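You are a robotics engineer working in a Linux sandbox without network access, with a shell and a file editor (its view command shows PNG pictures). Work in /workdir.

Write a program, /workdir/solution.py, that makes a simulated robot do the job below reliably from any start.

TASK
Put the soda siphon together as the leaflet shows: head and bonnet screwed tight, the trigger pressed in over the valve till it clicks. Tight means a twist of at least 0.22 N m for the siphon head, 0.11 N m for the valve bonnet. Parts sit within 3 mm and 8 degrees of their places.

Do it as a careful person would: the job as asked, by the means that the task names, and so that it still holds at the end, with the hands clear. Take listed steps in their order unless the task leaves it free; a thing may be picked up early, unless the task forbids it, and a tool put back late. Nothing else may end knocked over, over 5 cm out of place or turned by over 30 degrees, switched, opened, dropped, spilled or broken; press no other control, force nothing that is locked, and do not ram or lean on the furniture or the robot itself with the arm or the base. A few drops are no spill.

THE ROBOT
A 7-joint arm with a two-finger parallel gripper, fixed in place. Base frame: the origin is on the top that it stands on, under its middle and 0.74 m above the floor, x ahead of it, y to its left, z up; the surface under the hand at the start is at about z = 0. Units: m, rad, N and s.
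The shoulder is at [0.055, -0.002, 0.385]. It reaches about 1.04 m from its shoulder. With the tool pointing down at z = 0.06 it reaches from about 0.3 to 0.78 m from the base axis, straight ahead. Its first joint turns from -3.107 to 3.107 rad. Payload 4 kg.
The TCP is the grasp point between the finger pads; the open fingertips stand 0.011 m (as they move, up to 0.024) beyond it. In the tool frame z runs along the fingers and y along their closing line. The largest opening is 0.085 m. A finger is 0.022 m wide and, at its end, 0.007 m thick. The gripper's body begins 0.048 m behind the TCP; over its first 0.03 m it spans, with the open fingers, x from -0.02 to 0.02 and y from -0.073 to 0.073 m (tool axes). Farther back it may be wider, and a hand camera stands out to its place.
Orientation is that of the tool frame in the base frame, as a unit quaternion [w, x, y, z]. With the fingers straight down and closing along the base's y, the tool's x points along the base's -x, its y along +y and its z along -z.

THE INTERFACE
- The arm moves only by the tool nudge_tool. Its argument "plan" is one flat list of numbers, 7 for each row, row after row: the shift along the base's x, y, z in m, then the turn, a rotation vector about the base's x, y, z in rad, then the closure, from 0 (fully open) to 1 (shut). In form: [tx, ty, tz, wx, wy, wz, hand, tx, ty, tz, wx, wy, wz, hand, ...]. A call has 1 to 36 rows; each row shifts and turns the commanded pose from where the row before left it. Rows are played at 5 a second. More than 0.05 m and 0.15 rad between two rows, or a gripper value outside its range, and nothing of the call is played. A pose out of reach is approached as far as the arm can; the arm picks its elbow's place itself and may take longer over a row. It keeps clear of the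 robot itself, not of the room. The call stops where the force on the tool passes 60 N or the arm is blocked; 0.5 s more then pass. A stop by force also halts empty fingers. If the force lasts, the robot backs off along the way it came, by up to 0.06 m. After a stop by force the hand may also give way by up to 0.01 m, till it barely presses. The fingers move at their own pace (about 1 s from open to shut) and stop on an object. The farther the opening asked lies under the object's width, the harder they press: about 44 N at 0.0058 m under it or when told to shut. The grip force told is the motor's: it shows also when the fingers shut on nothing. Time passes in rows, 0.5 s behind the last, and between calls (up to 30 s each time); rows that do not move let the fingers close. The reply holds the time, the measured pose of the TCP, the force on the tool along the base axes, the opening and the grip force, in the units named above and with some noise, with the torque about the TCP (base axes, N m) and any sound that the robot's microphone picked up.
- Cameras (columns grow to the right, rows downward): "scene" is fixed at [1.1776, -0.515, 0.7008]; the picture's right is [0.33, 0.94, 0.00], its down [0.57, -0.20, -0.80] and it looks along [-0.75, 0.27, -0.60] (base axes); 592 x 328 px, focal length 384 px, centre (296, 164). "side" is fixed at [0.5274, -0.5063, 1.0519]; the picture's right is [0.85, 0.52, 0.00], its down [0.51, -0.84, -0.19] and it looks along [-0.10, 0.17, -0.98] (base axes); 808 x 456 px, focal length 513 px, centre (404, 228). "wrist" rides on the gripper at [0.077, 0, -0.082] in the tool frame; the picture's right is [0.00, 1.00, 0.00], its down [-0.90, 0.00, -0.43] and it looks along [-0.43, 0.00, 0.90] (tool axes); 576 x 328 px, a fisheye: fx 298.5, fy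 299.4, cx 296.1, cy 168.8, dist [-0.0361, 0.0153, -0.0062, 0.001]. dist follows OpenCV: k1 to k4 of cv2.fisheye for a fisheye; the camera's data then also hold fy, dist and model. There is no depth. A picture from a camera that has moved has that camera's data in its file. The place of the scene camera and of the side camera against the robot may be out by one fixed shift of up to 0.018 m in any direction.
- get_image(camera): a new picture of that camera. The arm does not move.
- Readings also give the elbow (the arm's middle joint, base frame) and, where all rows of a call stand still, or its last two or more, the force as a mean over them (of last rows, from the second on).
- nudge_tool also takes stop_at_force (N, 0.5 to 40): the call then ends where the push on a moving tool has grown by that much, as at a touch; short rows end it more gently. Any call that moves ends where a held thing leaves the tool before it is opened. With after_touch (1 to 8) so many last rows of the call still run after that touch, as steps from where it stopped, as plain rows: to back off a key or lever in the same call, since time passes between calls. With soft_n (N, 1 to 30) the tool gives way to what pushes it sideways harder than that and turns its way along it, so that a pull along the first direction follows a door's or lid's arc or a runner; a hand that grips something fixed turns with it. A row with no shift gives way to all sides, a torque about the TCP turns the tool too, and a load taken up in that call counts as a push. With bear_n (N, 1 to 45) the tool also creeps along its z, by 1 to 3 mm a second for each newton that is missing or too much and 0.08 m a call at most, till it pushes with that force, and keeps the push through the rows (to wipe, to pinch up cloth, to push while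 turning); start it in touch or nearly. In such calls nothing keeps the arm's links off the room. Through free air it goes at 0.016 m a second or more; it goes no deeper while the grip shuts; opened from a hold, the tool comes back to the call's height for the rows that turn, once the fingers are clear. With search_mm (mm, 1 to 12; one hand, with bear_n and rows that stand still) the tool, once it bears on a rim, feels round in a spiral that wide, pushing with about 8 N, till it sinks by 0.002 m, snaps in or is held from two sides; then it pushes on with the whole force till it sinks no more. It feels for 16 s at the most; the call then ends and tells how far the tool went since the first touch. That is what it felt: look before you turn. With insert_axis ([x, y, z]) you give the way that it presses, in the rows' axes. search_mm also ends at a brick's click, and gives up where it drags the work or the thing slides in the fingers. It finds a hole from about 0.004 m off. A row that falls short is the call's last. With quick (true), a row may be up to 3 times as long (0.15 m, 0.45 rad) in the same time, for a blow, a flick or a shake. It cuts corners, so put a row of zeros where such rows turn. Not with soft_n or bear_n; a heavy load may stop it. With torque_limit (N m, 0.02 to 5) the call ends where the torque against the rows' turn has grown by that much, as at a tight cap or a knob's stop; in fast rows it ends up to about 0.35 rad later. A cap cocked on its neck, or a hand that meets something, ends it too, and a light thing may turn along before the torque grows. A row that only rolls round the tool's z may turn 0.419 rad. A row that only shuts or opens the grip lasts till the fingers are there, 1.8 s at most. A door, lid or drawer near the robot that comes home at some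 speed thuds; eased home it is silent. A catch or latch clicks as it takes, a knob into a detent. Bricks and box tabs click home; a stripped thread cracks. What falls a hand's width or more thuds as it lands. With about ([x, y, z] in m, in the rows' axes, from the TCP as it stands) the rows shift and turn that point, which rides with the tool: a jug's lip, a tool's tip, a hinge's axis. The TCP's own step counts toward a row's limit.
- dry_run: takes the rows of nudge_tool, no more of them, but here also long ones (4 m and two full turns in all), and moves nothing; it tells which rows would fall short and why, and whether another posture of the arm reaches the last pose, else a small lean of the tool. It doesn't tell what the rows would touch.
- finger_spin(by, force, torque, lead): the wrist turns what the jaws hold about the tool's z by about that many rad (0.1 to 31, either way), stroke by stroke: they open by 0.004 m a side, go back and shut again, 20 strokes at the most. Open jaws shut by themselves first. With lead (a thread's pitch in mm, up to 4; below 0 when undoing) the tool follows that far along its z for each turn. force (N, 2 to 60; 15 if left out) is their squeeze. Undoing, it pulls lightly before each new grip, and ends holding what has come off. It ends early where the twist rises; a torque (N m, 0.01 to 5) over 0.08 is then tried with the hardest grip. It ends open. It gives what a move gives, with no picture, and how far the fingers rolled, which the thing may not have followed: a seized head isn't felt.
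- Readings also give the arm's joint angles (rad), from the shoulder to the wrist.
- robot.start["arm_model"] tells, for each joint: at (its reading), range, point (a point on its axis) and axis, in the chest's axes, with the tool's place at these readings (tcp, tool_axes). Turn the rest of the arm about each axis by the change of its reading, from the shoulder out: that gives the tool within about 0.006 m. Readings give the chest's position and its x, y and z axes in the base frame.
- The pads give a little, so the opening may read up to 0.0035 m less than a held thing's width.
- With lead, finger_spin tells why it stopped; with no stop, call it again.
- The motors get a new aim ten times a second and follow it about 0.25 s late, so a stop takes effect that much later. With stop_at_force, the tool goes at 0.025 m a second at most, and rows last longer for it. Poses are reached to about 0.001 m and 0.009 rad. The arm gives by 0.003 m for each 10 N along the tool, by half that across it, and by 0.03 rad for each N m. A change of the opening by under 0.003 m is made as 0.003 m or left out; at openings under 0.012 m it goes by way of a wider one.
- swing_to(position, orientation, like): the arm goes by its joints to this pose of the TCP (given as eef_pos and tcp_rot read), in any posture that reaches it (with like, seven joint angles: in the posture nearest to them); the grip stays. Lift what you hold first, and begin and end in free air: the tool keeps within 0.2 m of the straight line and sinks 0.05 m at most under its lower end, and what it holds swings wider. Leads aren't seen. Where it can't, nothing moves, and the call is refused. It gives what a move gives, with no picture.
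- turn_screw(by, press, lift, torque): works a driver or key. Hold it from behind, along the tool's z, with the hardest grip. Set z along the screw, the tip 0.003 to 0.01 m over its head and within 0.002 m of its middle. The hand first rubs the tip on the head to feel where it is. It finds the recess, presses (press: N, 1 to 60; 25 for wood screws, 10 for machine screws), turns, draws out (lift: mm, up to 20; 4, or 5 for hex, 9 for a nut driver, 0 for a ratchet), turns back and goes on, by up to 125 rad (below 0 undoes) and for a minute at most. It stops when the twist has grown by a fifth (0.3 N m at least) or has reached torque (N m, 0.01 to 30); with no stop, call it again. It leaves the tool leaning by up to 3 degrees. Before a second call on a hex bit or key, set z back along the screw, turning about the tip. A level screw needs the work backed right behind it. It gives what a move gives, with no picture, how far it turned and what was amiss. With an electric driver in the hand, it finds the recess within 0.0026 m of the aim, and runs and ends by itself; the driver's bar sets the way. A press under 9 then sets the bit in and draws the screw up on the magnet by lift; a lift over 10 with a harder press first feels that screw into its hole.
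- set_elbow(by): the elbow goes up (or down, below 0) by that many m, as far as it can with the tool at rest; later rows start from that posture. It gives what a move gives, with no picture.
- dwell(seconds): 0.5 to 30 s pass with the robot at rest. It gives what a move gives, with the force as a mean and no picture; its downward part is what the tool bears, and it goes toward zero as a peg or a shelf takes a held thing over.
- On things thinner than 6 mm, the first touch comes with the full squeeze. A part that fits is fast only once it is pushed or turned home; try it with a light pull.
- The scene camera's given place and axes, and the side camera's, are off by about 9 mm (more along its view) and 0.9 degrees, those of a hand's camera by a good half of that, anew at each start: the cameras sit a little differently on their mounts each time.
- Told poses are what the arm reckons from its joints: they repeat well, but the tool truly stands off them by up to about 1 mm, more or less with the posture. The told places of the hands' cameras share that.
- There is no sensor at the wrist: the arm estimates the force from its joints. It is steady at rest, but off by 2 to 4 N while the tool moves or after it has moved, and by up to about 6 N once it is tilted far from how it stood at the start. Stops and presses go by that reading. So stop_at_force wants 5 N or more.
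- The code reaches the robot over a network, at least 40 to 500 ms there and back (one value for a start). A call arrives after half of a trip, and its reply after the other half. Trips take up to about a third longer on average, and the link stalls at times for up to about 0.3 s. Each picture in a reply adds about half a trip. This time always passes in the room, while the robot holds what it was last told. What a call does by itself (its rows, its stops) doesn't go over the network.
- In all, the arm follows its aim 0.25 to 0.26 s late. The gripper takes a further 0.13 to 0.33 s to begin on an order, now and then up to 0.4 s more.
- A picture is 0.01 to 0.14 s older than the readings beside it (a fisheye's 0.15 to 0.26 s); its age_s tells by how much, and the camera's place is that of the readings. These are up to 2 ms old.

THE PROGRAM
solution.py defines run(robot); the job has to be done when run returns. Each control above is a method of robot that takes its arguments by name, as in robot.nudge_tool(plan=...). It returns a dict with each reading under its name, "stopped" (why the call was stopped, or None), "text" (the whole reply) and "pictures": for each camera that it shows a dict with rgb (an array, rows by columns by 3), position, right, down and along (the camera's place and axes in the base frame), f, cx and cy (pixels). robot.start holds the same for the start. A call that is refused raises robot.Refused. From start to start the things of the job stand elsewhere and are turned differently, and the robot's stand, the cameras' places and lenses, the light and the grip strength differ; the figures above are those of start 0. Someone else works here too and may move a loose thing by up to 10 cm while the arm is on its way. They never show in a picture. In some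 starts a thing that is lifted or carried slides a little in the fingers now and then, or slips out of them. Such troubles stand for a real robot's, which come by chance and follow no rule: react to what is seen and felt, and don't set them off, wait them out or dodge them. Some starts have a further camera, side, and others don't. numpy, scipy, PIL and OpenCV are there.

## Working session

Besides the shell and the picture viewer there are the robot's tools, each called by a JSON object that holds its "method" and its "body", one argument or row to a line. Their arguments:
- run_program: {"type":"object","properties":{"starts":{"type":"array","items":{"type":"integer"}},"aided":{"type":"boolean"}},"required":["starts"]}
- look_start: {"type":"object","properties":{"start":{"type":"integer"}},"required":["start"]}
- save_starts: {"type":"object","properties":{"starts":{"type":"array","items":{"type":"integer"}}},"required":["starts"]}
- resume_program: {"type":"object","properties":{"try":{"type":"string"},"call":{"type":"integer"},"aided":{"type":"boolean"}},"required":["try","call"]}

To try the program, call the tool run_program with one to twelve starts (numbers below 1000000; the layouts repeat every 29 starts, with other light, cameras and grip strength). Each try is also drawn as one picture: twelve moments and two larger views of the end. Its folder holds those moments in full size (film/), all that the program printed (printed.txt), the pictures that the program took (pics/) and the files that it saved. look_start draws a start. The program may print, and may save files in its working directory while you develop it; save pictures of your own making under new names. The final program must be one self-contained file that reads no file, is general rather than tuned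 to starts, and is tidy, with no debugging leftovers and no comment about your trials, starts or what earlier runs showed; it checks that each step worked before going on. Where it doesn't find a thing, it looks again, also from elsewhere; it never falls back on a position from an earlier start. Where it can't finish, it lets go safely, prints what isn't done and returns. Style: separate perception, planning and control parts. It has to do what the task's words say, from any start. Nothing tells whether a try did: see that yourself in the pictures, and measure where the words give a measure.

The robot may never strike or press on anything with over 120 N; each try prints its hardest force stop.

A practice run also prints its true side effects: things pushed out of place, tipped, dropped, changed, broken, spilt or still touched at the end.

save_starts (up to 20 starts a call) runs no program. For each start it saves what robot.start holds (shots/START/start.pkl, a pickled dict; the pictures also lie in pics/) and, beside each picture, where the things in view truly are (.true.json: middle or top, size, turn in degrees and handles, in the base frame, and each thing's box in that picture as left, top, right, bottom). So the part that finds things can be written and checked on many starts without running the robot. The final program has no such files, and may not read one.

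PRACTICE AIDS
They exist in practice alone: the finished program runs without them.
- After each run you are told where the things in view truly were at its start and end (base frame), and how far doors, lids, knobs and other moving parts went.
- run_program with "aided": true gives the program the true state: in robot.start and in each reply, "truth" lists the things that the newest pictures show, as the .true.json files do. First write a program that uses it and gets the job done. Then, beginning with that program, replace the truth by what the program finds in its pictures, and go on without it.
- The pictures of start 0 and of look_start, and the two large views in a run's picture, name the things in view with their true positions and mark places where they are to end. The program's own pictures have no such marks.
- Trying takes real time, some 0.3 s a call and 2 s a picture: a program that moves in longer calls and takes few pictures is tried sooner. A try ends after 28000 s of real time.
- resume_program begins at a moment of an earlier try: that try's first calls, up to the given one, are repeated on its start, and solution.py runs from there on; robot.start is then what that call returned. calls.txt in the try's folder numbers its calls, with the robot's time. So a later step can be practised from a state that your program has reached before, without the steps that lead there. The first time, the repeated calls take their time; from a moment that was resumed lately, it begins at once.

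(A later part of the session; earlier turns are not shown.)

```bash
cd /workdir && cat src/a_geometry.py src/b_models.py
```

```text
"""Puts the soda siphon together: tube, seal, head, stem, spring, bonnet, trigger.

The file has five parts: geometry, the models of the things, perception, planning and control.
Poses are 4 x 4 matrices in the base frame; lengths are in m, but models are drawn in mm.
"""
import itertools
from collections import Counter
from contextlib import contextmanager, suppress
from dataclasses import dataclass, field, replace
from functools import cache, cached_property, lru_cache, partial
from math import acos, atan2, cos, hypot, pi, radians, sin, sqrt

import cv2
import numpy as np
from scipy.spatial.transform import Rotation

MM = 0.001
X, Y, Z = np.eye(3)


# ----------------------------------------------------------------------------------------------
# Geometry
# ----------------------------------------------------------------------------------------------

def unit(v):
    v = np.asarray(v, float)
    return v / (np.linalg.norm(v, axis=-1, keepdims=True) + 1e-12)


def wrap(angle, period=2 * pi):
    return (angle + period / 2) % period - period / 2


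def pose(rotation=None, position=(0, 0, 0)):
    T = np.eye(4)
    if rotation is not None:
        T[:3, :3] = rotation
    T[:3, 3] = position
    return T


def shift(*offset):
    """The pose that shifts by a vector, or by x, y and z."""
    return pose(position=np.ravel(offset))


def turn(axis, angle):
    """The pose that turns about a unit axis through the origin."""
    (x, y, z), c, s = axis, cos(angle), sin(angle)
    k = 1 - c
    return np.array([[c + x * x * k, x * y * k - z * s, x * z * k + y * s, 0],
                     [x * y * k + z * s, c + y * y * k, y * z * k - x * s, 0],
                     [x * z * k - y * s, y * z * k + x * s, c + z * z * k, 0],
                     [0, 0, 0, 1]])


def turned(T, rotvec, about=None):
    """A pose turned by a rotation vector about a point, by default its own origin."""
    about = T[:3, 3] if about is None else np.asarray(about)
    return shift(about) @ turn(unit(rotvec), np.linalg.norm(rotvec)) @ shift(-about) @ T


def inverse(T):
    return pose(T[:3, :3].T, -T[:3, :3].T @ T[:3, 3])


def apply(T, points):
    return np.asarray(points) @ T[:3, :3].T + T[:3, 3]


def rotvec_between(A, B):
    """The rotation vector that takes pose A's axes to pose B's."""
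    return cv2.Rodrigues(B[:3, :3] @ A[:3, :3].T)[0].ravel()


def rotvec_onto(a, b):
    """The least rotation that takes direction a to direction b."""
    normal = np.cross(a, b)
    angle = atan2(np.linalg.norm(normal), np.dot(a, b))
    return angle * (unit(normal) if np.linalg.norm(normal) > 1e-9 else axes_along(a)[:, 0])


def axes_along(z, x_hint=None):
    """A rotation with this z axis, its x axis as near to the hint as may be."""
    z = unit(z)
    if x_hint is None:
        x_hint = X if abs(z[0]) < 0.9 else -Z
    y = unit(np.cross(z, x_hint))
    return np.column_stack([np.cross(y, z), y, z])


def heading(angle):
    return np.array([cos(angle), sin(angle), 0.0])


def yaw_of(T):
    return atan2(T[1, 0], T[0, 0])


def tilt_of(T):
    return acos(np.clip(T[2, 2], -1, 1))


def pointing_down(yaw):
    """The tool's axes with the fingers straight down and the camera toward this heading."""
    return turn(Z, yaw) @ turn(X, pi)


def distance(a, b):
    return float(np.linalg.norm(np.subtract(a, b)))


def separation(A, B):
    """How far apart two poses are; a turn counts by how far it moves a point 6 cm off."""
    return distance(A[:3, 3], B[:3, 3]) + 0.06 * np.linalg.norm(rotvec_between(A, B))


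def circle(count):
    return np.arange(count) * 2 * pi / count


def segment_distance(points, a, b):
    t = np.clip((points - a) @ (b - a) / ((b - a) @ (b - a) + 1e-12), 0, 1)
    return np.linalg.norm(points - a - t[:, None] * (b - a), axis=1)


class Solid:
    """A convex solid through two or more like polygons, drawn in mm."""

    def __init__(self, rings, colour):
        self.rings, self.colour = np.asarray(rings, float) * MM, colour
        self.vertices = v = self.rings.reshape(-1, 3)
        n, sides = self.rings.shape[1], len(v) - self.rings.shape[1]
        every = np.arange(len(v))
        following = every - every % n + (every + 1) % n
        i, j = every[:sides], following[:sides]
        caps = [np.cross(ring[n // 3] - ring[0], ring[2 * n // 3] - ring[0]) for ring in self.rings[[0, -1]]]
        normals = unit(np.vstack([np.cross(v[j + n] - v[i], v[i + n] - v[j]), *caps]))
        on_face = np.vstack([v[:sides], v[0], v[-1]])
        self.normals = normals * np.sign(np.sum(normals * (on_face - v.mean(0)), axis=1))[:, None]
        self.offsets = np.sum(self.normals * on_face, axis=1)
        # Each edge is its two vertices and its two faces.
        below, above = np.where(every < n, sides, every - n), np.where(every < sides, every, sides + 1)
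        self.edges = np.vstack([np.c_[j, j + n, i, j], np.c_[every, following, below, above]])
        self.sharp = np.sum(self.normals[self.edges[:, 2]] * self.normals[self.edges[:, 3]], axis=1) < 0.7

    @cached_property
    def corners(self):
        """The vertices, and points along the edges, which a fisheye draws bent."""
        starts, ends = self.vertices[self.edges[:, 0]], self.vertices[self.edges[:, 1]]
        long = np.linalg.norm(ends - starts, axis=1) > 25 * MM
        return np.vstack([self.vertices, *np.linspace(starts[long], ends[long], 9)[1:-1]])

    def span(self, origins, directions):
        """Where along each ray it enters and leaves the solid; a miss enters after it leaves."""
        rate = directions @ self.normals.T
        t = (self.offsets - 0.1 * MM - origins @ self.normals.T) / np.where(np.abs(rate) < 1e-12, 1e-12, rate)
        return np.where(rate < 0, t, -np.inf).max(axis=1), np.where(rate >= 0, t, np.inf).min(axis=1)

    def depth(self, points):
        """How far inside the solid each point lies; negative outside."""
        return (self.offsets - points @ self.normals.T).min(axis=1)

    def surface(self, spacing):
        """Points on the surface, about this far apart."""
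        def between(p, q):
            return np.linspace(p, q, int(np.linalg.norm(q - p, axis=-1).max() / spacing) + 2)

        rims = np.concatenate([between(self.rings[:, i - 1], self.rings[:, i]) for i in range(self.rings.shape[1])])
        middles = [np.broadcast_to(ring.mean(0), rims[:, 0].shape) for ring in self.rings[[0, -1]]]
        bands = [middles[0], *rims.swapaxes(0, 1), middles[1]]
        points = np.concatenate([between(p, q).reshape(-1, 3) for p, q in zip(bands, bands[1:])])
        return points[np.unique(np.round(points / (0.8 * spacing)), axis=0, return_index=True)[1]]


def unit_polygon(sides):
    """A polygon that is on average as wide as the unit circle."""
    return np.array([heading(a) for a in circle(sides)]) * (1 + 1.65 / sides ** 2)


def lathe(profile, colour, x=0):
    """A turned solid about an upright axis, from pairs of height and radius."""
    return Solid([radius * unit_polygon(24) + [x, 0, z] for z, radius in profile], colour)


def drum(z0, z1, radius, colour, x=0):
    return lathe([(z0, radius), (z1, radius)], colour, x)


def rod(start, end, radius, colour):
    rim = radius * unit_polygon(12) @ axes_along(np.subtract(end, start)).T
    return Solid([start + rim, end + rim], colour)


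def block(x0, x1, y0, y1, z0, z1, colour):
    return Solid([[(x0, y0, z), (x1, y0, z), (x1, y1, z), (x0, y1, z)] for z in (z0, z1)], colour)


def slab(profile, half_width, colour):
    """A convex profile in x and z, drawn out along y."""
    return Solid([[(x, y, z) for x, z in profile] for y in (-half_width, half_width)], colour)


def round_mouth(z, radius, facing=1, x=0):
    return (radius * unit_polygon(24) + [x, 0, z]) * MM, facing * Z


def square_mouth(z, half, x=0):
    return np.array([(x + u * half, v * half, z) for u, v in ((-1, -1), (1, -1), (1, 1), (-1, 1))]) * MM, Z


class Shape:
    """A thing's model: convex solids, and the outlines of the holes in their faces."""

    def __init__(self, solids, mouths=(), spacing=3 * MM, shine=0.0):
        """The shine tells how far the colours may fall short, as the thing mirrors or shows what is round it."""
        self.solids, self.mouths, self.spacing, self.shine = list(solids), mouths, spacing, shine
        self.vertices = np.vstack([solid.vertices for solid in solids])
        self.middle = (self.vertices.min(0) + self.vertices.max(0)) / 2
        self.half = np.ptp(self.vertices, axis=0) / 2
        self.radius = np.linalg.norm(self.vertices - self.middle, axis=1).max()

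    @cached_property
    def points(self):
        points = np.vstack([solid.surface(self.spacing) for solid in self.solids])
        return points[np.max([solid.depth(points) for solid in self.solids], axis=0) < 0.5 * MM]

    @cached_property
    def samples(self):
        """For each colour, a few evenly spread points a little under the surface."""
        chosen = [self.points[0]]
        gaps = np.full(len(self.points), np.inf)
        for _ in range(60):
            gaps = np.minimum(gaps, np.linalg.norm(self.points - chosen[-1], axis=1))
            chosen.append(self.points[gaps.argmax()])
        samples = {}
        for point in chosen:
            solid = max(self.solids, key=lambda solid: solid.depth(point[None])[0])
            inward = solid.vertices.mean(axis=0) - point
            samples.setdefault(solid.colour, []).append(point + 0.12 * inward + 1 * MM * unit(inward))
        return {colour: np.array(points) for colour, points in samples.items()}

    def resting(self, up):
        """Its pose on a level top, with this direction of its own pointing up and its bulk over the origin."""
        T = turned(np.eye(4), rotvec_onto(unit(up), Z))
        return shift(*-apply(T, self.points.mean(axis=0))[:2], -self.lowest(T)) @ T

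    def reversed(self, T):
        """Its pose after it has been turned end for end on the spot."""
        return T @ shift(2 * self.middle) @ turn(X, pi)

    def hides(self, points, eye):
        """Which points the shape hides from the eye."""
        directions = unit(eye - points)
        hidden = np.zeros(len(points), bool)
        for solid in self.solids:
            near, far = solid.span(points, directions)
            hidden |= (near < far) & (far > 0)
        return hidden

    def depths(self, eye, rays):
        """How far from the eye each ray meets the shape; infinitely far if it misses."""
        spans = [solid.span(eye, rays) for solid in self.solids]
        return np.min([np.where((near < far) & (near > 0), near, np.inf) for near, far in spans], axis=0)

    def seen_edges(self, eye):
        """The ends of the edges that are turned to the eye: sharp ones, mouths and the silhouette."""
        starts, ends = [], []
        for solid in self.solids:
            facing = solid.normals @ eye > solid.offsets
            one, other = facing[solid.edges[:, 2]], facing[solid.edges[:, 3]]
            seen = solid.edges[(one != other) | (solid.sharp & one)]
            starts.append(solid.vertices[seen[:, 0]])
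            ends.append(solid.vertices[seen[:, 1]])
        for rim, normal in self.mouths:
            if (eye - rim[0]) @ normal > 0:
                starts.append(rim)
                ends.append(np.roll(rim, 1, axis=0))
        return np.vstack(starts), np.vstack(ends)

    def outline(self, eye, step):
        """Points on the edges that the eye sees, and the edges' directions there."""
        starts, ends = self.seen_edges(eye)
        spans = ends - starts
        lengths = np.linalg.norm(spans, axis=1)
        marks = np.arange(step / 2, lengths.sum(), step)
        edge = np.searchsorted(np.cumsum(lengths), marks)
        part = 1 - (np.cumsum(lengths)[edge] - marks) / lengths[edge]
        points = starts[edge] + part[:, None] * spans[edge]
        seen = ~self.hides(points, eye)
        return points[seen], unit(spans[edge])[seen]

    def lowest(self, T):
        return apply(T, self.vertices)[:, 2].min()


@dataclass(eq=False)
class Thing:
    """A shape at a pose, which may be off by the slack."""
    shape: Shape
    pose: np.ndarray
    slack: float = 1 * MM

    @property
    def middle(self):
        return apply(self.pose, self.shape.middle)

    def is_near(self, eye, rays):
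        """Whether any of the rays may meet the thing."""
        return np.any(np.linalg.norm(np.cross(rays, self.middle - eye), axis=1) < self.shape.radius)

    def hides(self, points, eye):
        """Which points the thing hides from the eye."""
        if not self.is_near(eye, unit(points - eye)):
            return np.zeros(len(points), bool)
        back = inverse(self.pose)
        return self.shape.hides(apply(back, points), apply(back, eye))

    def depths(self, eye, rays):
        return self.shape.depths(apply(inverse(self.pose), eye), rays @ self.pose[:3, :3])


# ----------------------------------------------------------------------------------------------
# Models of the hand, the parts and the fixtures
# ----------------------------------------------------------------------------------------------

FULL_OPENING = 85 * MM
PAD_WIDTH, PAD_LENGTH = 22 * MM, 37.5 * MM


def fingertip(width):
    """How far the fingertips stand beyond the TCP at this opening."""
    return sqrt(0.0571 ** 2 - (width / 2 - 0.0049) ** 2) - 0.0324


def finger_blocks(narrow, wide):
    """Limits (mm, tool frame) of what the finger on the +y side and its links sweep between two openings."""
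    inner, outer = narrow / 2 / MM, wide / 2 / MM
    far, near = fingertip(narrow) / MM, fingertip(wide) / MM
    knuckle = np.interp(outer, [0, 12, 42.5], [63.5, 67, 71]), np.interp(inner, [0, 42.5], [-55, -79])
    link = np.linspace((outer + 31, far - 46), knuckle, 4)[1:]
    return [(-11, 11, inner, outer + 7, near - 38, far),
            (-8, 8, inner + 7, outer + 12.5, near - 38, far - 7),
            (-14, 14, inner, outer + 20, near - 50, far - 34),
            (-20, 20, min(inner, 8), outer + 31, -78, far - 46),
            *((-9, 9, 25, y, -96, z + 3) for y, z in link)]


def finger_shape(width):
    """The two fingers as the hand camera sees them."""
    limits = finger_blocks(width, width)
    return Shape([block(x0, x1, side * y0, side * y1, z0, z1, "black")
                  for x0, x1, y0, y1, z0, z1 in limits for side in (1, -1)])


HAND_BODY = [(-30, 30, -43, 43, -105, -48), (-40, 40, -40, 40, -155, -90), (-56, 0, -17, 17, -124, -82),
             (35, 102, -30, 30, -125, -72), (0, 83, -48, 48, -168, -120), (-46, 46, -46, 46, -310, -150)]


@lru_cache(maxsize=64)
def hand_boxes(narrow, wide):
    """Middles and half sizes of boxes, in the tool frame, that hold the whole hand."""
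    finger = finger_blocks(narrow, wide)
    mirrored = [(x0, x1, -y1, -y0, z0, z1) for x0, x1, y0, y1, z0, z1 in finger]
    limits = np.reshape(finger + mirrored + HAND_BODY, (-1, 3, 2)) * MM
    return limits.mean(axis=2), np.diff(limits, axis=2)[..., 0] / 2


TUBE = Shape([drum(0, 101, 5, "white"), lathe([(101, 5), (106, 7.4), (115, 7.4)], "white"),
              drum(115, 118, 13.5, "white"), drum(118, 131.5, 6.35, "white")])
SEAL = Shape([drum(0, 4.6, 13.5, "red")], [round_mouth(4.6, 6.7), round_mouth(0, 6.7, -1)])
HEAD = Shape([lathe([(0, 21), (20.2, 21), (30.9, 15.7)], "steel"), drum(30.9, 47.6, 15.7, "steel"),
              drum(47.6, 58, 10, "steel"), rod([10, 0, 37.3], [44.8, 0, 37.3], 3.4, "steel"),
              rod([44.8, 0, 37.3], [58.8, 0, 20.1], 3.4, "steel"), block(-39.2, -12, -7, 7, 31, 35, "steel"),
              block(-39.2, -24.4, -7.4, 7.4, 35, 48, "steel")],
             [round_mouth(0, 16.1, -1), round_mouth(58, 6.9), square_mouth(48, 5, -31.8)], shine=0.3)
HEAD_CORE = Shape(HEAD.solids[:3], HEAD.mouths[:2])
STEM = Shape([drum(0, 6.6, 6.2, "black"), drum(6.6, 45.5, 3.2, "brass")], spacing=2 * MM)
SPRING = Shape([drum(0, 23.4, 5.8, "steel")], spacing=2 * MM, shine=0.15)
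BONNET = Shape([drum(0, 21.8, 16.1, "brass")], [round_mouth(21.8, 3.7), round_mouth(0, 12.4, -1)], spacing=1.5 * MM)
TRIGGER = Shape([block(-3.8, 3.8, -3.5, 3.5, 0, 46.1, "black"), block(-8.9, 38.4, -6.7, 6.7, 46.1, 54.3, "black"),
                 slab([(-8.9, 54.6), (-8.9, 45.7), (-45, 23.6), (-45, 32.5)], 6.9, "black")], spacing=2 * MM)

BOTTLE = Shape([lathe([(8, 42.3), (100.3, 42.3), (119.3, 36.7), (129.8, 27), (136.4, 15.5)], "blue"),
                drum(136.4, 155, 15, "steel")], [round_mouth(155, 8)], spacing=5 * MM)
HOLDER = Shape([block(-58.5, 58.5, -58.5, 58.5, 0, 14, "brown")], [square_mouth(14, 46.2)], spacing=4 * MM)
TUBE_BOARD = Shape([block(-89.7, 89.7, -44.6, 44.6, 0, 12, "wood"), drum(12, 72, 13.8, "wood", x=-60),
                    drum(12, 24, 9.2, "wood"), drum(24, 31, 5.4, "wood"), drum(12, 19.5, 12, "wood", x=60)],
                   [round_mouth(72, 8, x=-60), round_mouth(19.5, 7, x=60)], spacing=4 * MM)
PIN_BOARD = Shape([block(-84.6, 84.6, -44.6, 44.6, 0, 12, "wood"), drum(12, 23, 2.8, "wood", x=-55),
                   block(15.6, 34.4, -9.4, 9.4, 12, 34, "wood")], [square_mouth(34, 5, 25)], spacing=4 * MM)
LEAFLET = Shape([Solid([[(x, -94, 0), (x, 49.5, 268), (x, 92, 0)] for x in (-210.7, 210.7)], "paper")],
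                spacing=12 * MM)
STAND = Shape([block(-140, 126, -126, 260, 0, 102, "black"), drum(100, 420, 60, "white", x=60)], spacing=15 * MM)
HAND_CAMERA = pose(axes_along([-0.43, 0, 0.903], Y), [0.078, 0, -0.0817])


@dataclass(eq=False)
class Hold:
    """A stretch of a part that the fingers may pinch. It runs along the z axis of its frame; sizes in m."""
    width: float            # across the grip
    low: float              # the fingers keep above this
    high: float
    squeeze: float          # the opening asked to hold it
    opening: float          # the opening at which the fingers come
    sides: int = 24         # from how many sides the hand may come
    frame: np.ndarray = field(default_factory=lambda: np.eye(4))
    cost: float = 0
    overhung: bool = False  # whether some of the part juts out over it

    @property
    def loose(self):
        """The opening at which the fingers let go and leave."""
        return 1.15 * self.width + 3 * MM


@dataclass(eq=False)
class Part:
    """A loose part. The heights are those of its origin on the siphon's axis, in m."""
    name: str
    shape: Shape
    entry: float            # where it would first touch if it came down askew
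    highest: float          # from where it can be pressed or screwed home
    release: float          # where the fingers let it go
    seat: float             # where it ends
    rests: list             # its own directions that may point up when it lies on a top
    holds: list
    is_round: bool = True
    reversible: bool = False
    most_lean: float = radians(20)      # from which it can be pressed or screwed home

    @property
    def rise(self):
        """How far over the height of its release it is lined up."""
        return self.entry - self.release + 10 * MM


def mm(*lengths):
    return [length * MM for length in lengths]


HEAD_BODY = Hold(*mm(31.4, 34, 47.6, 0, 42), sides=2, cost=0.3)
PARTS = {part.name: part for part in [
    Part("tube", TUBE, *mm(155, 43, 40, 40), [(0, 1, 0.076)],
         [Hold(*mm(12.7, 119.5, 131.5, 6, 36)), Hold(*mm(10, 70, 95, 5, 24), cost=1.0)]),
    Part("seal", SEAL, *mm(172, 175, 164, 158), [Z, Y], [Hold(*mm(27, -1, 4.6, 24, 45))], reversible=True,
         most_lean=radians(40)),
    Part("head", HEAD, *mm(158, 152.5, 149, 143),
         [(-0.24, 0.957, -0.165), (-0.24, -0.957, -0.165), (0.13, 0.975, -0.185), (0.13, -0.975, -0.185), Z, -Z,
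          (0.865, 0, 0.5)], [Hold(*mm(42, 1, 20, 33, 56), overhung=True), HEAD_BODY], is_round=False),
    Part("stem", STEM, *mm(201, 180, 177, 177), [Z, (0, 1, -0.075)], [Hold(*mm(6.6, 27.5, 45.5, 0, 24))]),
    Part("spring", SPRING, *mm(223, 187, 191, 184), [Z, Y], [Hold(*mm(12.5, 12, 23.4, 10, 30))], reversible=True),
    Part("bonnet", BONNET, *mm(223, 199, 195, 192), [Z, -Z, Y], [Hold(*mm(32, 4, 21.8, 24, 50))]),
    Part("trigger", TRIGGER, *mm(191, 188.5, 180.5, 179), [Y, -Y, -Z, (0.52, 0, -0.853), (0.497, 0, 0.868)],
         [Hold(*mm(7.6, 8, 40, 0, 20), sides=2, frame=shift(*mm(-8.9, 0, 50.2)) @ turn(Y, -2.12) @ turn(Z, pi / 2)),
          Hold(*mm(8, 13.2, 44, 0, 16), sides=2, frame=turn(Z, pi / 2), cost=0.5),
          Hold(*mm(9, 12, 38, 0, 20), sides=2, frame=shift(0, 0, 50.2 * MM) @ turn(Y, pi / 2) @ turn(Z, pi / 2),
               cost=1.0),
          Hold(*mm(14, -6, 20, 0, 26), sides=2, frame=shift(0, 0, 50.2 * MM) @ turn(Y, pi / 2), cost=0.5)],
         is_round=False)]}
TRIGGER_SOCKET = -32.1 * MM * X

FIXTURES = {"bottle": BOTTLE, "holder": HOLDER, "leaflet": LEAFLET, "tube board": TUBE_BOARD, "pin board": PIN_BOARD}
BOARDS = ("pin board", "tube board")
BOARD_TOP = 12 * MM
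BOARD_SEATS = {"tube": shift(-60 * MM, 0, BOARD_TOP), "seal": shift(0, 0, 24 * MM)}
```

```bash
cd /workdir && cat src/e1_arm.py src/e3_job.py
```

```text
# ----------------------------------------------------------------------------------------------
# Control
# ----------------------------------------------------------------------------------------------

class Setback(Exception):
    """A step went wrong in a way that another try may mend."""


class Dropped(Setback):
    """The held part left the fingers."""


class Lost(Setback):
    """A part wasn't found anywhere on the table."""


class Refusal(Setback):
    """The robot wouldn't make a move."""


class Arm:
    """The robot's moves, in absolute poses."""

    MOST_ROWS = 34
    STILL = np.zeros(6)

    def __init__(self, robot):
        self.robot, self.reading = robot, robot.start
        self.aim, self.opening = self.pose, self.width
        self.grip, self.last_drop = None, self.pose[:3, 3]
        self.clicked = False    # since the fingers last took hold of something

    @property
    def pose(self):
        w, x, y, z = self.reading["tcp_rot"]
        return pose(Rotation.from_quat([x, y, z, w]).as_matrix(), self.reading["eef_pos"])

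    @property
    def joints(self):
        return np.array(self.reading["joint angles"])

    @property
    def width(self):
        return min(self.reading["width"], FULL_OPENING)

    @property
    def stopped(self):
        return self.reading["stopped"] or ""

    @property
    def held(self):
        """The pose of the part in the hand."""
        return self.pose @ inverse(self.grip.tool)

    def grips(self, hold, tolerance):
        """Whether the fingers press on something about as wide as a hold."""
        return -tolerance < self.width - hold.width < 0.6 * tolerance and self.reading["grip_force"] > 1

    def _call(self, control, aim, **arguments):
        """Makes a move. Where the tool didn't get to its aim, the aim is where it is."""
        try:
            self.reading = control(**arguments)
        except self.robot.Refused as refusal:
            raise Refusal(f"the robot refused a move ({refusal})") from None
        self.clicked |= any(sound in str(self.reading.get("heard")) for sound in ("snap", "click"))
        self.aim = self.pose if separation(self.pose, aim) > 2 * MM or self.stopped else aim
        if self.grip and ("left the tool" in self.stopped or not self.grips(self.grip.hold, 5 * MM)):
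            self.last_drop, self.grip = apply(self.held, self.grip.part.shape.middle), None
            raise Dropped("it slipped out of the fingers")

    def play(self, steps, aim=None, **options):
        """Plays rows of shifts and turns at the present opening."""
        closure = float(np.clip(1 - self.opening / FULL_OPENING, 0, 1))
        plan = [float(number) for step in steps for number in (*step, closure)]
        self._call(self.robot.nudge_tool, self.aim if aim is None else aim, plan=plan, **options)

    def move(self, T, step=15 * MM, turn_step=0.1, **options):
        """Goes straight to a pose, by rows of about these lengths."""
        way = np.r_[T[:3, 3] - self.aim[:3, 3], rotvec_between(self.aim, T)]
        rows = max(np.linalg.norm(way[:3]) / step, np.linalg.norm(way[3:]) / turn_step)
        rows = int(np.clip(np.ceil(rows), 1, self.MOST_ROWS))
        self.play([way / rows] * rows + [self.STILL] * (not options), T, **options)

    def feel_to(self, T, step=2 * MM, force=6):
        """Goes toward a pose until it touches something. Tells how far short it ended."""
        way = unit(T[:3, 3] - self.aim[:3, 3])
        self.move(T, step, 0.03, stop_at_force=force)
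        return (T[:3, 3] - self.pose[:3, 3]) @ way

    def rise(self, height):
        self.move(shift(0, 0, height) @ self.aim, step=10 * MM)

    def roll(self, angle, step, **options):
        """Turns the downward tool on the spot, clockwise for an angle over 0. Tells how far it turned."""
        rows, wrist, yaw = int(np.ceil(abs(angle) / step)), self.joints[6], yaw_of(self.pose)
        for batch in np.array_split(range(rows), 1 + rows // self.MOST_ROWS):
            row = np.r_[0, 0, 0, self.aim[:3, 2] * angle / rows]
            self.play([row] * len(batch), turned(self.aim, row[3:] * len(batch)), **options)
            if self.stopped:
                break
        roughly = wrist - self.joints[6]
        return roughly + wrap(yaw - yaw_of(self.pose) - roughly)

    def bear_down(self, force, seconds, **options):
        self.play([self.STILL] * int(5 * seconds), bear_n=force, insert_axis=[0, 0, -1], **options)

    def press_to_click(self):
        """Bears down harder and harder until something has clicked."""
        for force in (12, 25, 38, 45):
            if not self.clicked:
                self.bear_down(force, 3)

    def spin(self, **arguments):
        self._call(self.robot.finger_spin, self.aim, **arguments)
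        self.aim, self.opening = self.pose, self.width

    def swing(self, T, like):
        """Goes to a pose by the joints. Tells whether the robot found a way. Where it is stopped, it goes back."""
        def go(goal, joints):
            x, y, z, w = Rotation.from_matrix(goal[:3, :3]).as_quat()
            self._call(self.robot.swing_to, goal, position=goal[:3, 3].tolist(), orientation=[w, x, y, z],
                       like=joints.tolist())

        start = self.pose, self.joints
        try:
            go(T, like)
        except Refusal:
            return False
        if self.stopped or separation(self.pose, T) > 4 * MM:
            go(*start)
            raise Setback("the arm met something on its way")
        return True

    def set_opening(self, opening):
        if abs(opening - self.opening) > 0.5 * MM:
            self.opening = opening
            self.play([self.STILL])

    def take(self, tool, hold, approach, skim=False):
        """Feels its way to a tool pose over the last stretch, and closes the fingers on a hold there.

        To skim, the fingertips first find the top under them, and close just above it.
        """
        self.clicked = False
        try:
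            self.move(tool @ shift(0, 0, -approach))
            if self.feel_to(tool, step=4 * MM) > 2.5 * MM:
                raise Setback("the fingers met something on their way to it")
            if skim:
                self.feel_to(shift(0, 0, -8 * MM) @ tool, step=0.8 * MM)
                self.move(shift(0, 0, 0.3 * MM + fingertip(hold.width) - fingertip(hold.opening)) @ self.pose)
            self.set_opening(hold.squeeze)
            if not self.grips(hold, 3.5 * MM):
                raise Setback(f"the fingers closed to {self.width / MM:.1f} mm on it")
        except Setback:
            self.withdraw(hold.opening)
            raise

    def withdraw(self, opening, way=-BACK_OFF * Z):
        """Lets go and leaves by a shift in the tool's frame."""
        self.grip = None
        self.set_opening(opening)
        self.move(self.aim @ shift(way), step=10 * MM)

    def withdraw_warily(self, opening, way):
        """The same, but where a finger snags, the hand goes back and opens wider."""
        self.grip, start = None, self.aim
        for wider in mm(0, 8):
            self.set_opening(opening + wider)
            if self.feel_to(start @ shift(way), step=5 * MM, force=7) < 10 * MM:
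                return
            self.move(start, step=5 * MM)
        self.withdraw(FULL_OPENING, way)

    @contextmanager
    def withdrawing(self, opening):
        """However the work within ends, the hand then lets go and backs off."""
        try:
            yield
        finally:
            self.withdraw(opening)

    def picture(self, camera):
        return self.robot.get_image(camera=camera)["pictures"][camera]


class Mover:
    """Takes the arm through free air along planned ways."""

    def __init__(self, arm, planner):
        self.arm, self.planner = arm, planner

    def rise_clear(self):
        """Takes the hand straight up, to above everything on the table."""
        self.arm.rise(max(0, 0.38 - self.arm.pose[2, 3]))

    def travel(self, T, posture=None):
        """Takes the tool to a pose. Where a swing is refused, it goes that stretch straight, or finds another way."""
        arm, planner = self.arm, self.planner
        if posture is None:
            found = planner.posture([T], arm.joints)
            if not found:
                raise Setback("a pose is out of reach")
            posture = found[1]
        goal, detour = planner.kinematics.solve(T, posture), False
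        for _ in range(5):
            steps = planner.path(arm.joints, goal, arm.width, arm.grip, detour)
            if steps is None:
                break
            for step, q in [*steps[:-1], (T, steps[-1][1] if steps else goal)]:
                if q is None or not arm.swing(step, q):
                    is_near = q is not None and separation(arm.pose, T) < 0.15
                    detour = not (is_near and self.go_straight(T)) and not self.go_straight(step)
                    if detour or q is not None:
                        break
            if separation(arm.pose, T) < 5 * MM:
                return
        raise Setback("no free way was found")

    def go_straight(self, T):
        """Takes the tool straight to a pose if that way is free. Tells whether it got there."""
        arm = self.arm
        if self.planner.is_line_free(arm.pose, T, arm.width, arm.grip):
            arm.move(T, step=20 * MM)
        return separation(arm.pose, T) < 5 * MM


class Fitter:
    """Picks parts up and sets them into their places."""

    def __init__(self, arm, mover, lookout):
        self.arm, self.mover, self.lookout, self.world = arm, mover, lookout, lookout.world

    def pick(self, transfer):
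        arm, grip, part = self.arm, transfer.grip, transfer.grip.part
        planned = self.world.things[part.name].pose
        arm.set_opening(grip.hold.opening)
        self.mover.travel(transfer.source @ grip.tool @ shift(0, 0, -BACK_OFF), transfer.pick_posture)
        source = self.lookout.confirm(part) @ inverse(planned) @ transfer.source
        is_low = lowest_point(source @ grip.tool, grip.hold.width, margin=0) < part.shape.lowest(source) + 4 * MM
        is_slight = grip.hold.width < 7 * MM or transfer.lift == DRAG_LIFT
        arm.take(source @ grip.tool, grip.hold, BACK_OFF - 10 * MM, skim=is_low and is_slight)
        arm.grip = replace(grip, tool=centred(inverse(source) @ arm.pose, grip.hold))
        del self.world.things[part.name]
        arm.rise(transfer.lift)

    def align(self, target, base):
        """The tool pose that has the held part at a target on a base, by a fresh look at both."""
        arm, part = self.arm, self.arm.grip.part
        view = self.lookout.view()
        held = self.lookout.held(view)
        arm.grip = replace(arm.grip, tool=inverse(held.pose) @ arm.pose)
        if part.name != "trigger":
            target = pose(turned(held.pose, rotvec_onto(held.pose[:3, 2], target[:3, 2]))[:3, :3], target[:3, 3])
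        return shift(self.lookout.drift(base, [view], [held]) if base else 0 * Z) @ target @ arm.grip.tool

    def carry(self, transfer, rise, base):
        """Brings the held part over its target and lines it up. Gives the tool pose that sets it down."""
        arm = self.arm
        self.mover.travel(shift(0, 0, rise) @ transfer.target @ arm.grip.tool, transfer.place_posture)
        for _ in range(3):
            tool = self.align(transfer.target, base)
            above = shift(0, 0, rise) @ tool
            correction = separation(above, arm.pose)
            arm.move(above, step=3 * MM, turn_step=0.04)
            if correction < 2 * MM:
                break
        return tool

    def let_go(self, on_siphon):
        arm, grip = self.arm, self.arm.grip
        self.world.things[grip.part.name] = Thing(grip.part.shape, arm.held, 0 if on_siphon else 3 * MM)
        withdraw = arm.withdraw_warily if grip.hold.overhung and on_siphon else arm.withdraw
        withdraw(grip.hold.loose, grip.way_out)

    def lay_down(self, transfer):
        """Sets the held part down on the table."""
        self.arm.feel_to(shift(0, 0, -0.5 * MM) @ self.carry(transfer, LAY_RISE, None))
        self.let_go(on_siphon=False)

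    def drag(self, transfer):
        """Draws the held part along, just above the table, and sets it down."""
        arm = self.arm
        arm.feel_to(shift((transfer.target - transfer.source)[:3, 3]) @ arm.aim, step=5 * MM, force=8)
        arm.feel_to(shift(0, 0, -max(arm.grip.part.shape.lowest(arm.held), 1 * MM)) @ arm.aim)
        self.let_go(on_siphon=False)

    def insert(self, transfer, base):
        """Lowers the held part onto a base, feeling round for the hole if it catches on the rim."""
        arm, part, entered = self.arm, self.arm.grip.part, 4.5 * MM
        for search in (3, 4, 5):
            tool = self.carry(transfer, part.rise, base)
            short = arm.feel_to(shift(0, 0, -1 * MM) @ tool)
            if short > entered:
                short = arm.feel_to(shift(0, 0, -1 * MM) @ tool, force=7)
            if short > entered:
                arm.bear_down(8, 2, search_mm=search)
                left = arm.pose[2, 3] - tool[2, 3]
                short = arm.feel_to(shift(0, 0, -1 * MM) @ tool) if entered < left < short - 10 * MM else left
            if short < entered:
                return self.let_go(on_siphon=True)
            arm.rise(tool[2, 3] + part.rise - arm.pose[2, 3])
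        raise Setback("it doesn't go in")


class Fastener:
    """Presses and screws home the parts that have been set on the siphon, working from straight above."""

    WRIST_LIMIT = 2.75
    HEAD_PITCH = 2 * MM
    HEAD_LEAD = radians(22)     # how far a head turns past the yaw that it was started at

    def __init__(self, arm, mover, lookout, handler):
        self.arm, self.mover, self.lookout, self.handler = arm, mover, lookout, handler
        self.planner, self.world = handler.planner, lookout.world
        self.head_started = False

    def come_over(self, point, opening, yaws, twist=0):
        """Brings the hand over a point, with room for a twist of the wrist. Gives the tool pose at the point."""
        arm, choices = self.arm, []
        for yaw in yaws:
            tool = shift(point) @ pointing_down(yaw)
            found = self.planner.posture([tool @ shift(0, 0, -BACK_OFF), tool], arm.joints)
            if found:
                choices.append((found[0] + 2 * max(0, abs(found[1][6] - twist) - self.WRIST_LIMIT), tool, found[1]))
        if not choices:
            raise Setback("it can't be reached from above")
        _, tool, posture = min(choices, key=lambda choice: choice[0])
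        arm.set_opening(opening)
        self.mover.travel(tool @ shift(0, 0, -BACK_OFF), posture)
        return tool

    def press_seal(self):
        """Pushes the seal down the tube's spigot with both fingertips, one of them on its high side."""
        arm, opening, things = self.arm, 16.5 * MM, self.world.things
        height = PARTS["seal"].seat + 2 * SEAL.half[2] + fingertip(opening)
        across = atan2(things["seal"].pose[1, 2], things["seal"].pose[0, 2]) + pi / 2
        tool = self.come_over([*things["bottle"].middle[:2], height], opening, across + circle(2))
        tool = shift(self.lookout.drift("bottle", [self.lookout.view()])) @ tool
        arm.move(shift(0, 0, 24 * MM) @ tool)
        if arm.feel_to(shift(0, 0, -2 * MM) @ tool, force=10) > 3.5 * MM:
            arm.bear_down(20, 2)
        arm.rise(BACK_OFF)

    def press_trigger(self):
        """Pushes on the trigger, over its peg, with the shut fingertips until it clicks."""
        arm, trigger = self.arm, self.world.things["trigger"]
        top = apply(trigger.pose, TRIGGER.vertices[:, 2].max() * Z)
        tool = self.come_over(top + fingertip(0) * Z, 0, yaw_of(trigger.pose) + circle(4))
        arm.move(shift(0, 0, 12 * MM) @ tool)
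        arm.feel_to(shift(0, 0, -6 * MM) @ tool)
        arm.press_to_click()
        arm.rise(BACK_OFF)

    @cached_property
    def head_start(self):
        """The yaw to start the head at, so that it ends where the trigger can be brought to its socket."""
        things, trigger, yaws = self.world.things, PARTS["trigger"], circle(24)
        side_up = np.sign(things["trigger"].pose[2, 1]) if "trigger" in things else 0
        axis, head = shift(*things["bottle"].pose[:2, 3], 0), things.get("head")
        costs = []
        for yaw in yaws:
            things["head"] = Thing(HEAD, axis @ shift(0, 0, PARTS["head"].seat) @ turn(Z, yaw), 0)
            socket = axis @ shift(0, 0, trigger.release) @ turn(Z, yaw) @ shift(TRIGGER_SOCKET)
            costs.append(self.handler.sideways_cost(trigger, socket, self.arm.joints))
        things["head"] = head
        total = 0
        for side, cost in ((1, np.array(costs)), (-1, np.roll(costs, 12))):
            total = total + (1 if side == side_up else 0.3) * (cost + 0.5 * (np.roll(cost, 1) + np.roll(cost, -1)))
        return yaws[total.argmin()] + self.HEAD_LEAD

    def head_grip(self):
        """Where the TCP is while the fingers have the head by its body."""
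        return self.world.things["head"].pose[:3, 3] + (HEAD_BODY.low + fingertip(HEAD_BODY.width)) * Z

    def aim_head(self, angle):
        """Lifts the gripped head off its thread, turns it and sets it on again."""
        arm, head, seated = self.arm, self.world.things["head"], self.arm.aim
        arm.grip = Grip(PARTS["head"], HEAD_BODY, inverse(head.pose) @ arm.pose)
        if arm.feel_to(shift(0, 0, 10 * MM) @ seated, force=12) < 3 * MM:
            head.pose = head.pose @ turn(Z, -arm.roll(angle, 0.13, torque_limit=0.6))
        arm.feel_to(pose(turned(arm.aim, rotvec_onto(arm.aim[:3, 2], -Z))[:3, :3], seated[:3, 3] - 1 * MM * Z))
        arm.grip = None

    def turn_head(self, angle, step, **options):
        """Turns the gripped head clockwise, stroke by stroke. Tells whether the twist stopped it."""
        arm, head = self.arm, self.world.things["head"]
        while angle > 0.05:
            room = self.WRIST_LIMIT + arm.joints[6]
            if room < min(angle, 1.0):
                tool = shift(self.head_grip()) @ pointing_down(yaw_of(arm.pose) + pi)
                arm.set_opening(HEAD_BODY.opening)
                arm.rise(26 * MM)
                arm.roll(-pi, 0.35)
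                arm.take(tool, HEAD_BODY, 22 * MM)
                continue
            done = arm.roll(min(room, angle), step, **options)
            height = max(head.pose[2, 3] - self.HEAD_PITCH * done / (2 * pi), PARTS["head"].seat)
            head.pose = shift(*head.pose[:2, 3], height) @ turn(Z, yaw_of(head.pose) - done)
            if "torque" in arm.stopped:
                return True
            if arm.stopped or done < 0.02:
                raise Setback(f"it doesn't turn ({arm.stopped})")
            angle -= done
        return False

    def screw_head(self):
        """Turns the head down until the twist rises, then slowly on until it is well tight."""
        arm, yaw = self.arm, yaw_of(self.world.things["head"].pose)
        amiss = 0 if self.head_started else wrap(yaw - self.head_start)
        arm.take(self.come_over(self.head_grip(), HEAD_BODY.opening, yaw + circle(2), amiss), HEAD_BODY, 22 * MM)
        with arm.withdrawing(HEAD_BODY.opening):
            if abs(amiss) > radians(9):
                self.aim_head(amiss)
            self.head_started = True
            for _ in range(4):
                if not self.turn_head(10 * pi, 0.13, bear_n=6, torque_limit=0.45):
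                    break
                if self.turn_head(0.8, 0.03, torque_limit=0.6):
                    return
            raise Setback("it doesn't come tight")

    def screw_bonnet(self):
        """Starts the bonnet with a push, then spins it until the twist has stopped two calls running."""
        arm, bonnet = self.arm, self.world.things["bonnet"]
        hold = PARTS["bonnet"].holds[0]
        point = bonnet.pose[:3, 3] + (hold.low + 2 * MM + fingertip(hold.width)) * Z
        arm.take(self.come_over(point, hold.opening, circle(8), pi), hold, 22 * MM)
        with arm.withdrawing(hold.opening):
            arm.roll(min(pi, self.WRIST_LIMIT + arm.joints[6]), 0.13, bear_n=6, torque_limit=0.45)
            stops = 0
            for _ in range(6):
                arm.spin(by=8, force=15, torque=0.18, lead=1)
                stops = stops + 1 if "torque" in arm.stopped else 0
                if stops == 2:
                    return
            raise Setback("it doesn't come tight")


class Job:
    """The steps of the leaflet."""

    TRIES, SEARCHES = 12, 2
    AWKWARD = 4.5               # the cost of a transfer over which a way by the table may be the safer one

    def __init__(self, robot):
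        self.arm, self.world = Arm(robot), World()
        self.planner = Planner(Kinematics(robot.start), self.world)
        self.mover, self.handler = Mover(self.arm, self.planner), Handler(self.planner)
        self.lookout = Lookout(self.arm, self.mover, self.planner)
        self.fitter = Fitter(self.arm, self.mover, self.lookout)
        self.fastener = Fastener(self.arm, self.mover, self.lookout, self.handler)
        self.loose, self.failed_picks = list(PARTS.values()), 0

    @property
    def base(self):
        """What the next part goes onto."""
        return "bottle" if PARTS["head"] in self.loose else "head"

    def place_of(self, part, height):
        T = self.world.things[self.base].pose
        upright = shift(*T[:2, 3], height) @ turn(Z, yaw_of(T))
        return upright @ shift(TRIGGER_SOCKET) if part.name == "trigger" else upright

    def assemble(self):
        self.mover.rise_clear()
        self.lookout.survey()
        for part in PARTS.values():
            self.mount(part)
            self.loose.remove(part)

    def mount(self, part):
        """Fits a part. Each round begins with where the part is seen to be, and takes it on from there."""
        fasten = {"seal": self.fastener.press_seal, "head": self.fastener.screw_head,
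                  "bonnet": self.fastener.screw_bonnet, "trigger": self.fastener.press_trigger}.get(part.name)
        is_screwed = part.name in ("head", "bonnet")
        at_siphon, fastenings, searches = False, 0, 0
        for _ in range(self.TRIES):
            try:
                if self.arm.grip:
                    self.put_aside()
                    at_siphon = False
                state = self.state_of(part) if at_siphon else "loose"
                is_fast = self.arm.clicked if part.name == "trigger" else fastenings or not is_screwed
                if state == "home" and is_fast:
                    return
                at_siphon = True
                if fasten and state in ("home", "set on") and (is_screwed or fastenings < 2):
                    fasten()
                    fastenings += 1
                else:
                    fastenings = 0
                    self.bring(part, seen=state != "loose")
            except Setback as setback:
                print(f"The {part.name}: {setback}.")
                at_siphon = self.may_be_on_siphon(part, setback)
                searches += isinstance(setback, Lost)
                if searches == self.SEARCHES:
                    break
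        raise Setback(f"the {part.name} couldn't be fitted")

    def may_be_on_siphon(self, part, setback):
        """Whether a part was last known near the siphon's top, or is lost altogether."""
        thing = self.world.things.get(part.name)
        if thing is None and not isinstance(setback, Dropped):
            return True
        last = thing.middle if thing else self.arm.last_drop
        return last[2] > 0.1 and distance(last[:2], self.place_of(part, 0)[:2, 3]) < 0.08

    def state_of(self, part):
        """Whether a part is home on the siphon, only set on it, askew on it or loose."""
        seat, known = self.place_of(part, part.seat), self.world.things.get(part.name)
        if known and part.name == "head":
            seat = pose(turn(Z, yaw_of(known.pose))[:3, :3], seat[:3, 3])
        thing = self.lookout.inspect(part, seat)
        if thing is None:
            return "loose"
        above_neck = max(0, PARTS["tube"].entry - part.seat) * Z * (part.name == "tube")
        offset, tilt = apply(thing.pose, above_neck) - apply(seat, above_neck), tilt_of(thing.pose)
        if hypot(*offset[:2]) > 3.5 * MM or tilt > part.most_lean or thing.pose[2, 3] > part.highest:
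            return "askew"
        if part.name not in ("seal", "trigger"):
            upright = thing.pose[:3, 3] if part.name == "head" else seat[:3, 3] + offset[2] * Z
            self.world.things[part.name] = Thing(part.shape, shift(upright) @ turn(Z, yaw_of(thing.pose)), 0)
        return "home" if offset[2] < 2 * MM and tilt < radians(7) else "set on"

    def bring(self, part, seen):
        """Takes a part to its place on the siphon, by way of the table if no one grip does for both ends."""
        for _ in range(5):
            thing = self.world.things[part.name] if seen else self.lookout.locate(part, self.loose)
            transfer, put = self.next_move(part, thing.pose)
            try:
                self.fitter.pick(transfer)
                self.failed_picks = 0
                if put is None:
                    return self.fitter.insert(transfer, "bonnet" if part.name == "trigger" else self.base)
                put(transfer)
            except Setback as setback:
                if not isinstance(setback, Dropped):
                    self.handler.misses[transfer.grip.style] += 1
                    self.failed_picks += self.arm.grip is None
                raise
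            seen = False
        raise Setback("it doesn't come to lie so that it can be fitted")

    def next_move(self, part, source):
        """The transfer to make next, and how to put the part on the table unless it goes right onto the siphon."""
        handler, place, near = self.handler, self.place_of(part, part.release), self.arm.joints
        if part.name == "head":
            place = shift(place[:3, 3]) @ turn(Z, self.fastener.head_start)
        yaws = circle(1 if part.name == "trigger" else 24)
        targets = np.array([place @ turn(Z, yaw) for yaw in yaws])
        direct = handler.transfer(part, source, targets, 0.4 * (yaws > 0) * (part.name == "head"), part.rise, near)
        moves = [(direct.cost, direct, None)] if direct else []
        if (not direct or direct.cost > self.AWKWARD) and (spots := self.free_spots(part)):
            stopover = handler.stopover(part, source, spots, targets, part.rise, near)
            moves += [(stopover.cost + 0.5, stopover, self.fitter.lay_down)] if stopover else []
        if (not moves or self.failed_picks % 3 == 2) and part.shape.lowest(source) < 1.5 * BOARD_TOP:
            dragging = handler.dragging(part, source, near)
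            moves += [(0, dragging, self.fitter.drag)] if dragging else []
        if not moves:
            raise Setback("no way was found to take it")
        return min(moves, key=lambda move: move[0])[1:]

    def free_spots(self, part):
        """Places on the bare table, well within reach and away from its edge, with room for a part and the hand."""
        world, table = self.world, self.world.table
        spots = [radius * heading(azimuth)
                 for radius in np.arange(0.36, 0.68, 0.03) for azimuth in np.arange(-1.6, 1.6, 0.06)]
        spots = [spot for spot in spots if table.depth(spot) > 0.07 and world.room_at(spot, part) > 0.04
                 and table.bare_share(spot, 0.06) > 0.85]
        return spaced(sorted(spots, key=lambda spot: -world.openness(spot, part)), 0.1)[:6]

    def put_aside(self):
        """Lays the held part down on a free spot."""
        spots = self.free_spots(self.arm.grip.part)[:3]
        transfer = spots and self.handler.laying(self.arm.grip, spots, self.arm.joints)
        if not transfer:
            raise Setback("no way was found to lay it down")
        self.fitter.lay_down(transfer)

    def leave(self):
        """Lays down whatever is held, and takes the hand clear."""
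        if self.arm.grip:
            with suppress(Setback):
                self.put_aside()
        if self.arm.grip:
            with suppress(Setback), self.arm.withdrawing(self.arm.grip.hold.opening):
                self.arm.feel_to(shift(0, 0, -self.arm.grip.part.shape.lowest(self.arm.held)) @ self.arm.aim, 8 * MM)
        with suppress(Setback):
            self.mover.rise_clear()


def run(robot):
    job = Job(robot)
    try:
        job.assemble()
        print("The siphon is put together.")
    except Exception as trouble:
        print(f"Not finished: {trouble}. Still to be fitted: {', '.join(part.name for part in job.loose)}.")
    job.leave()
```

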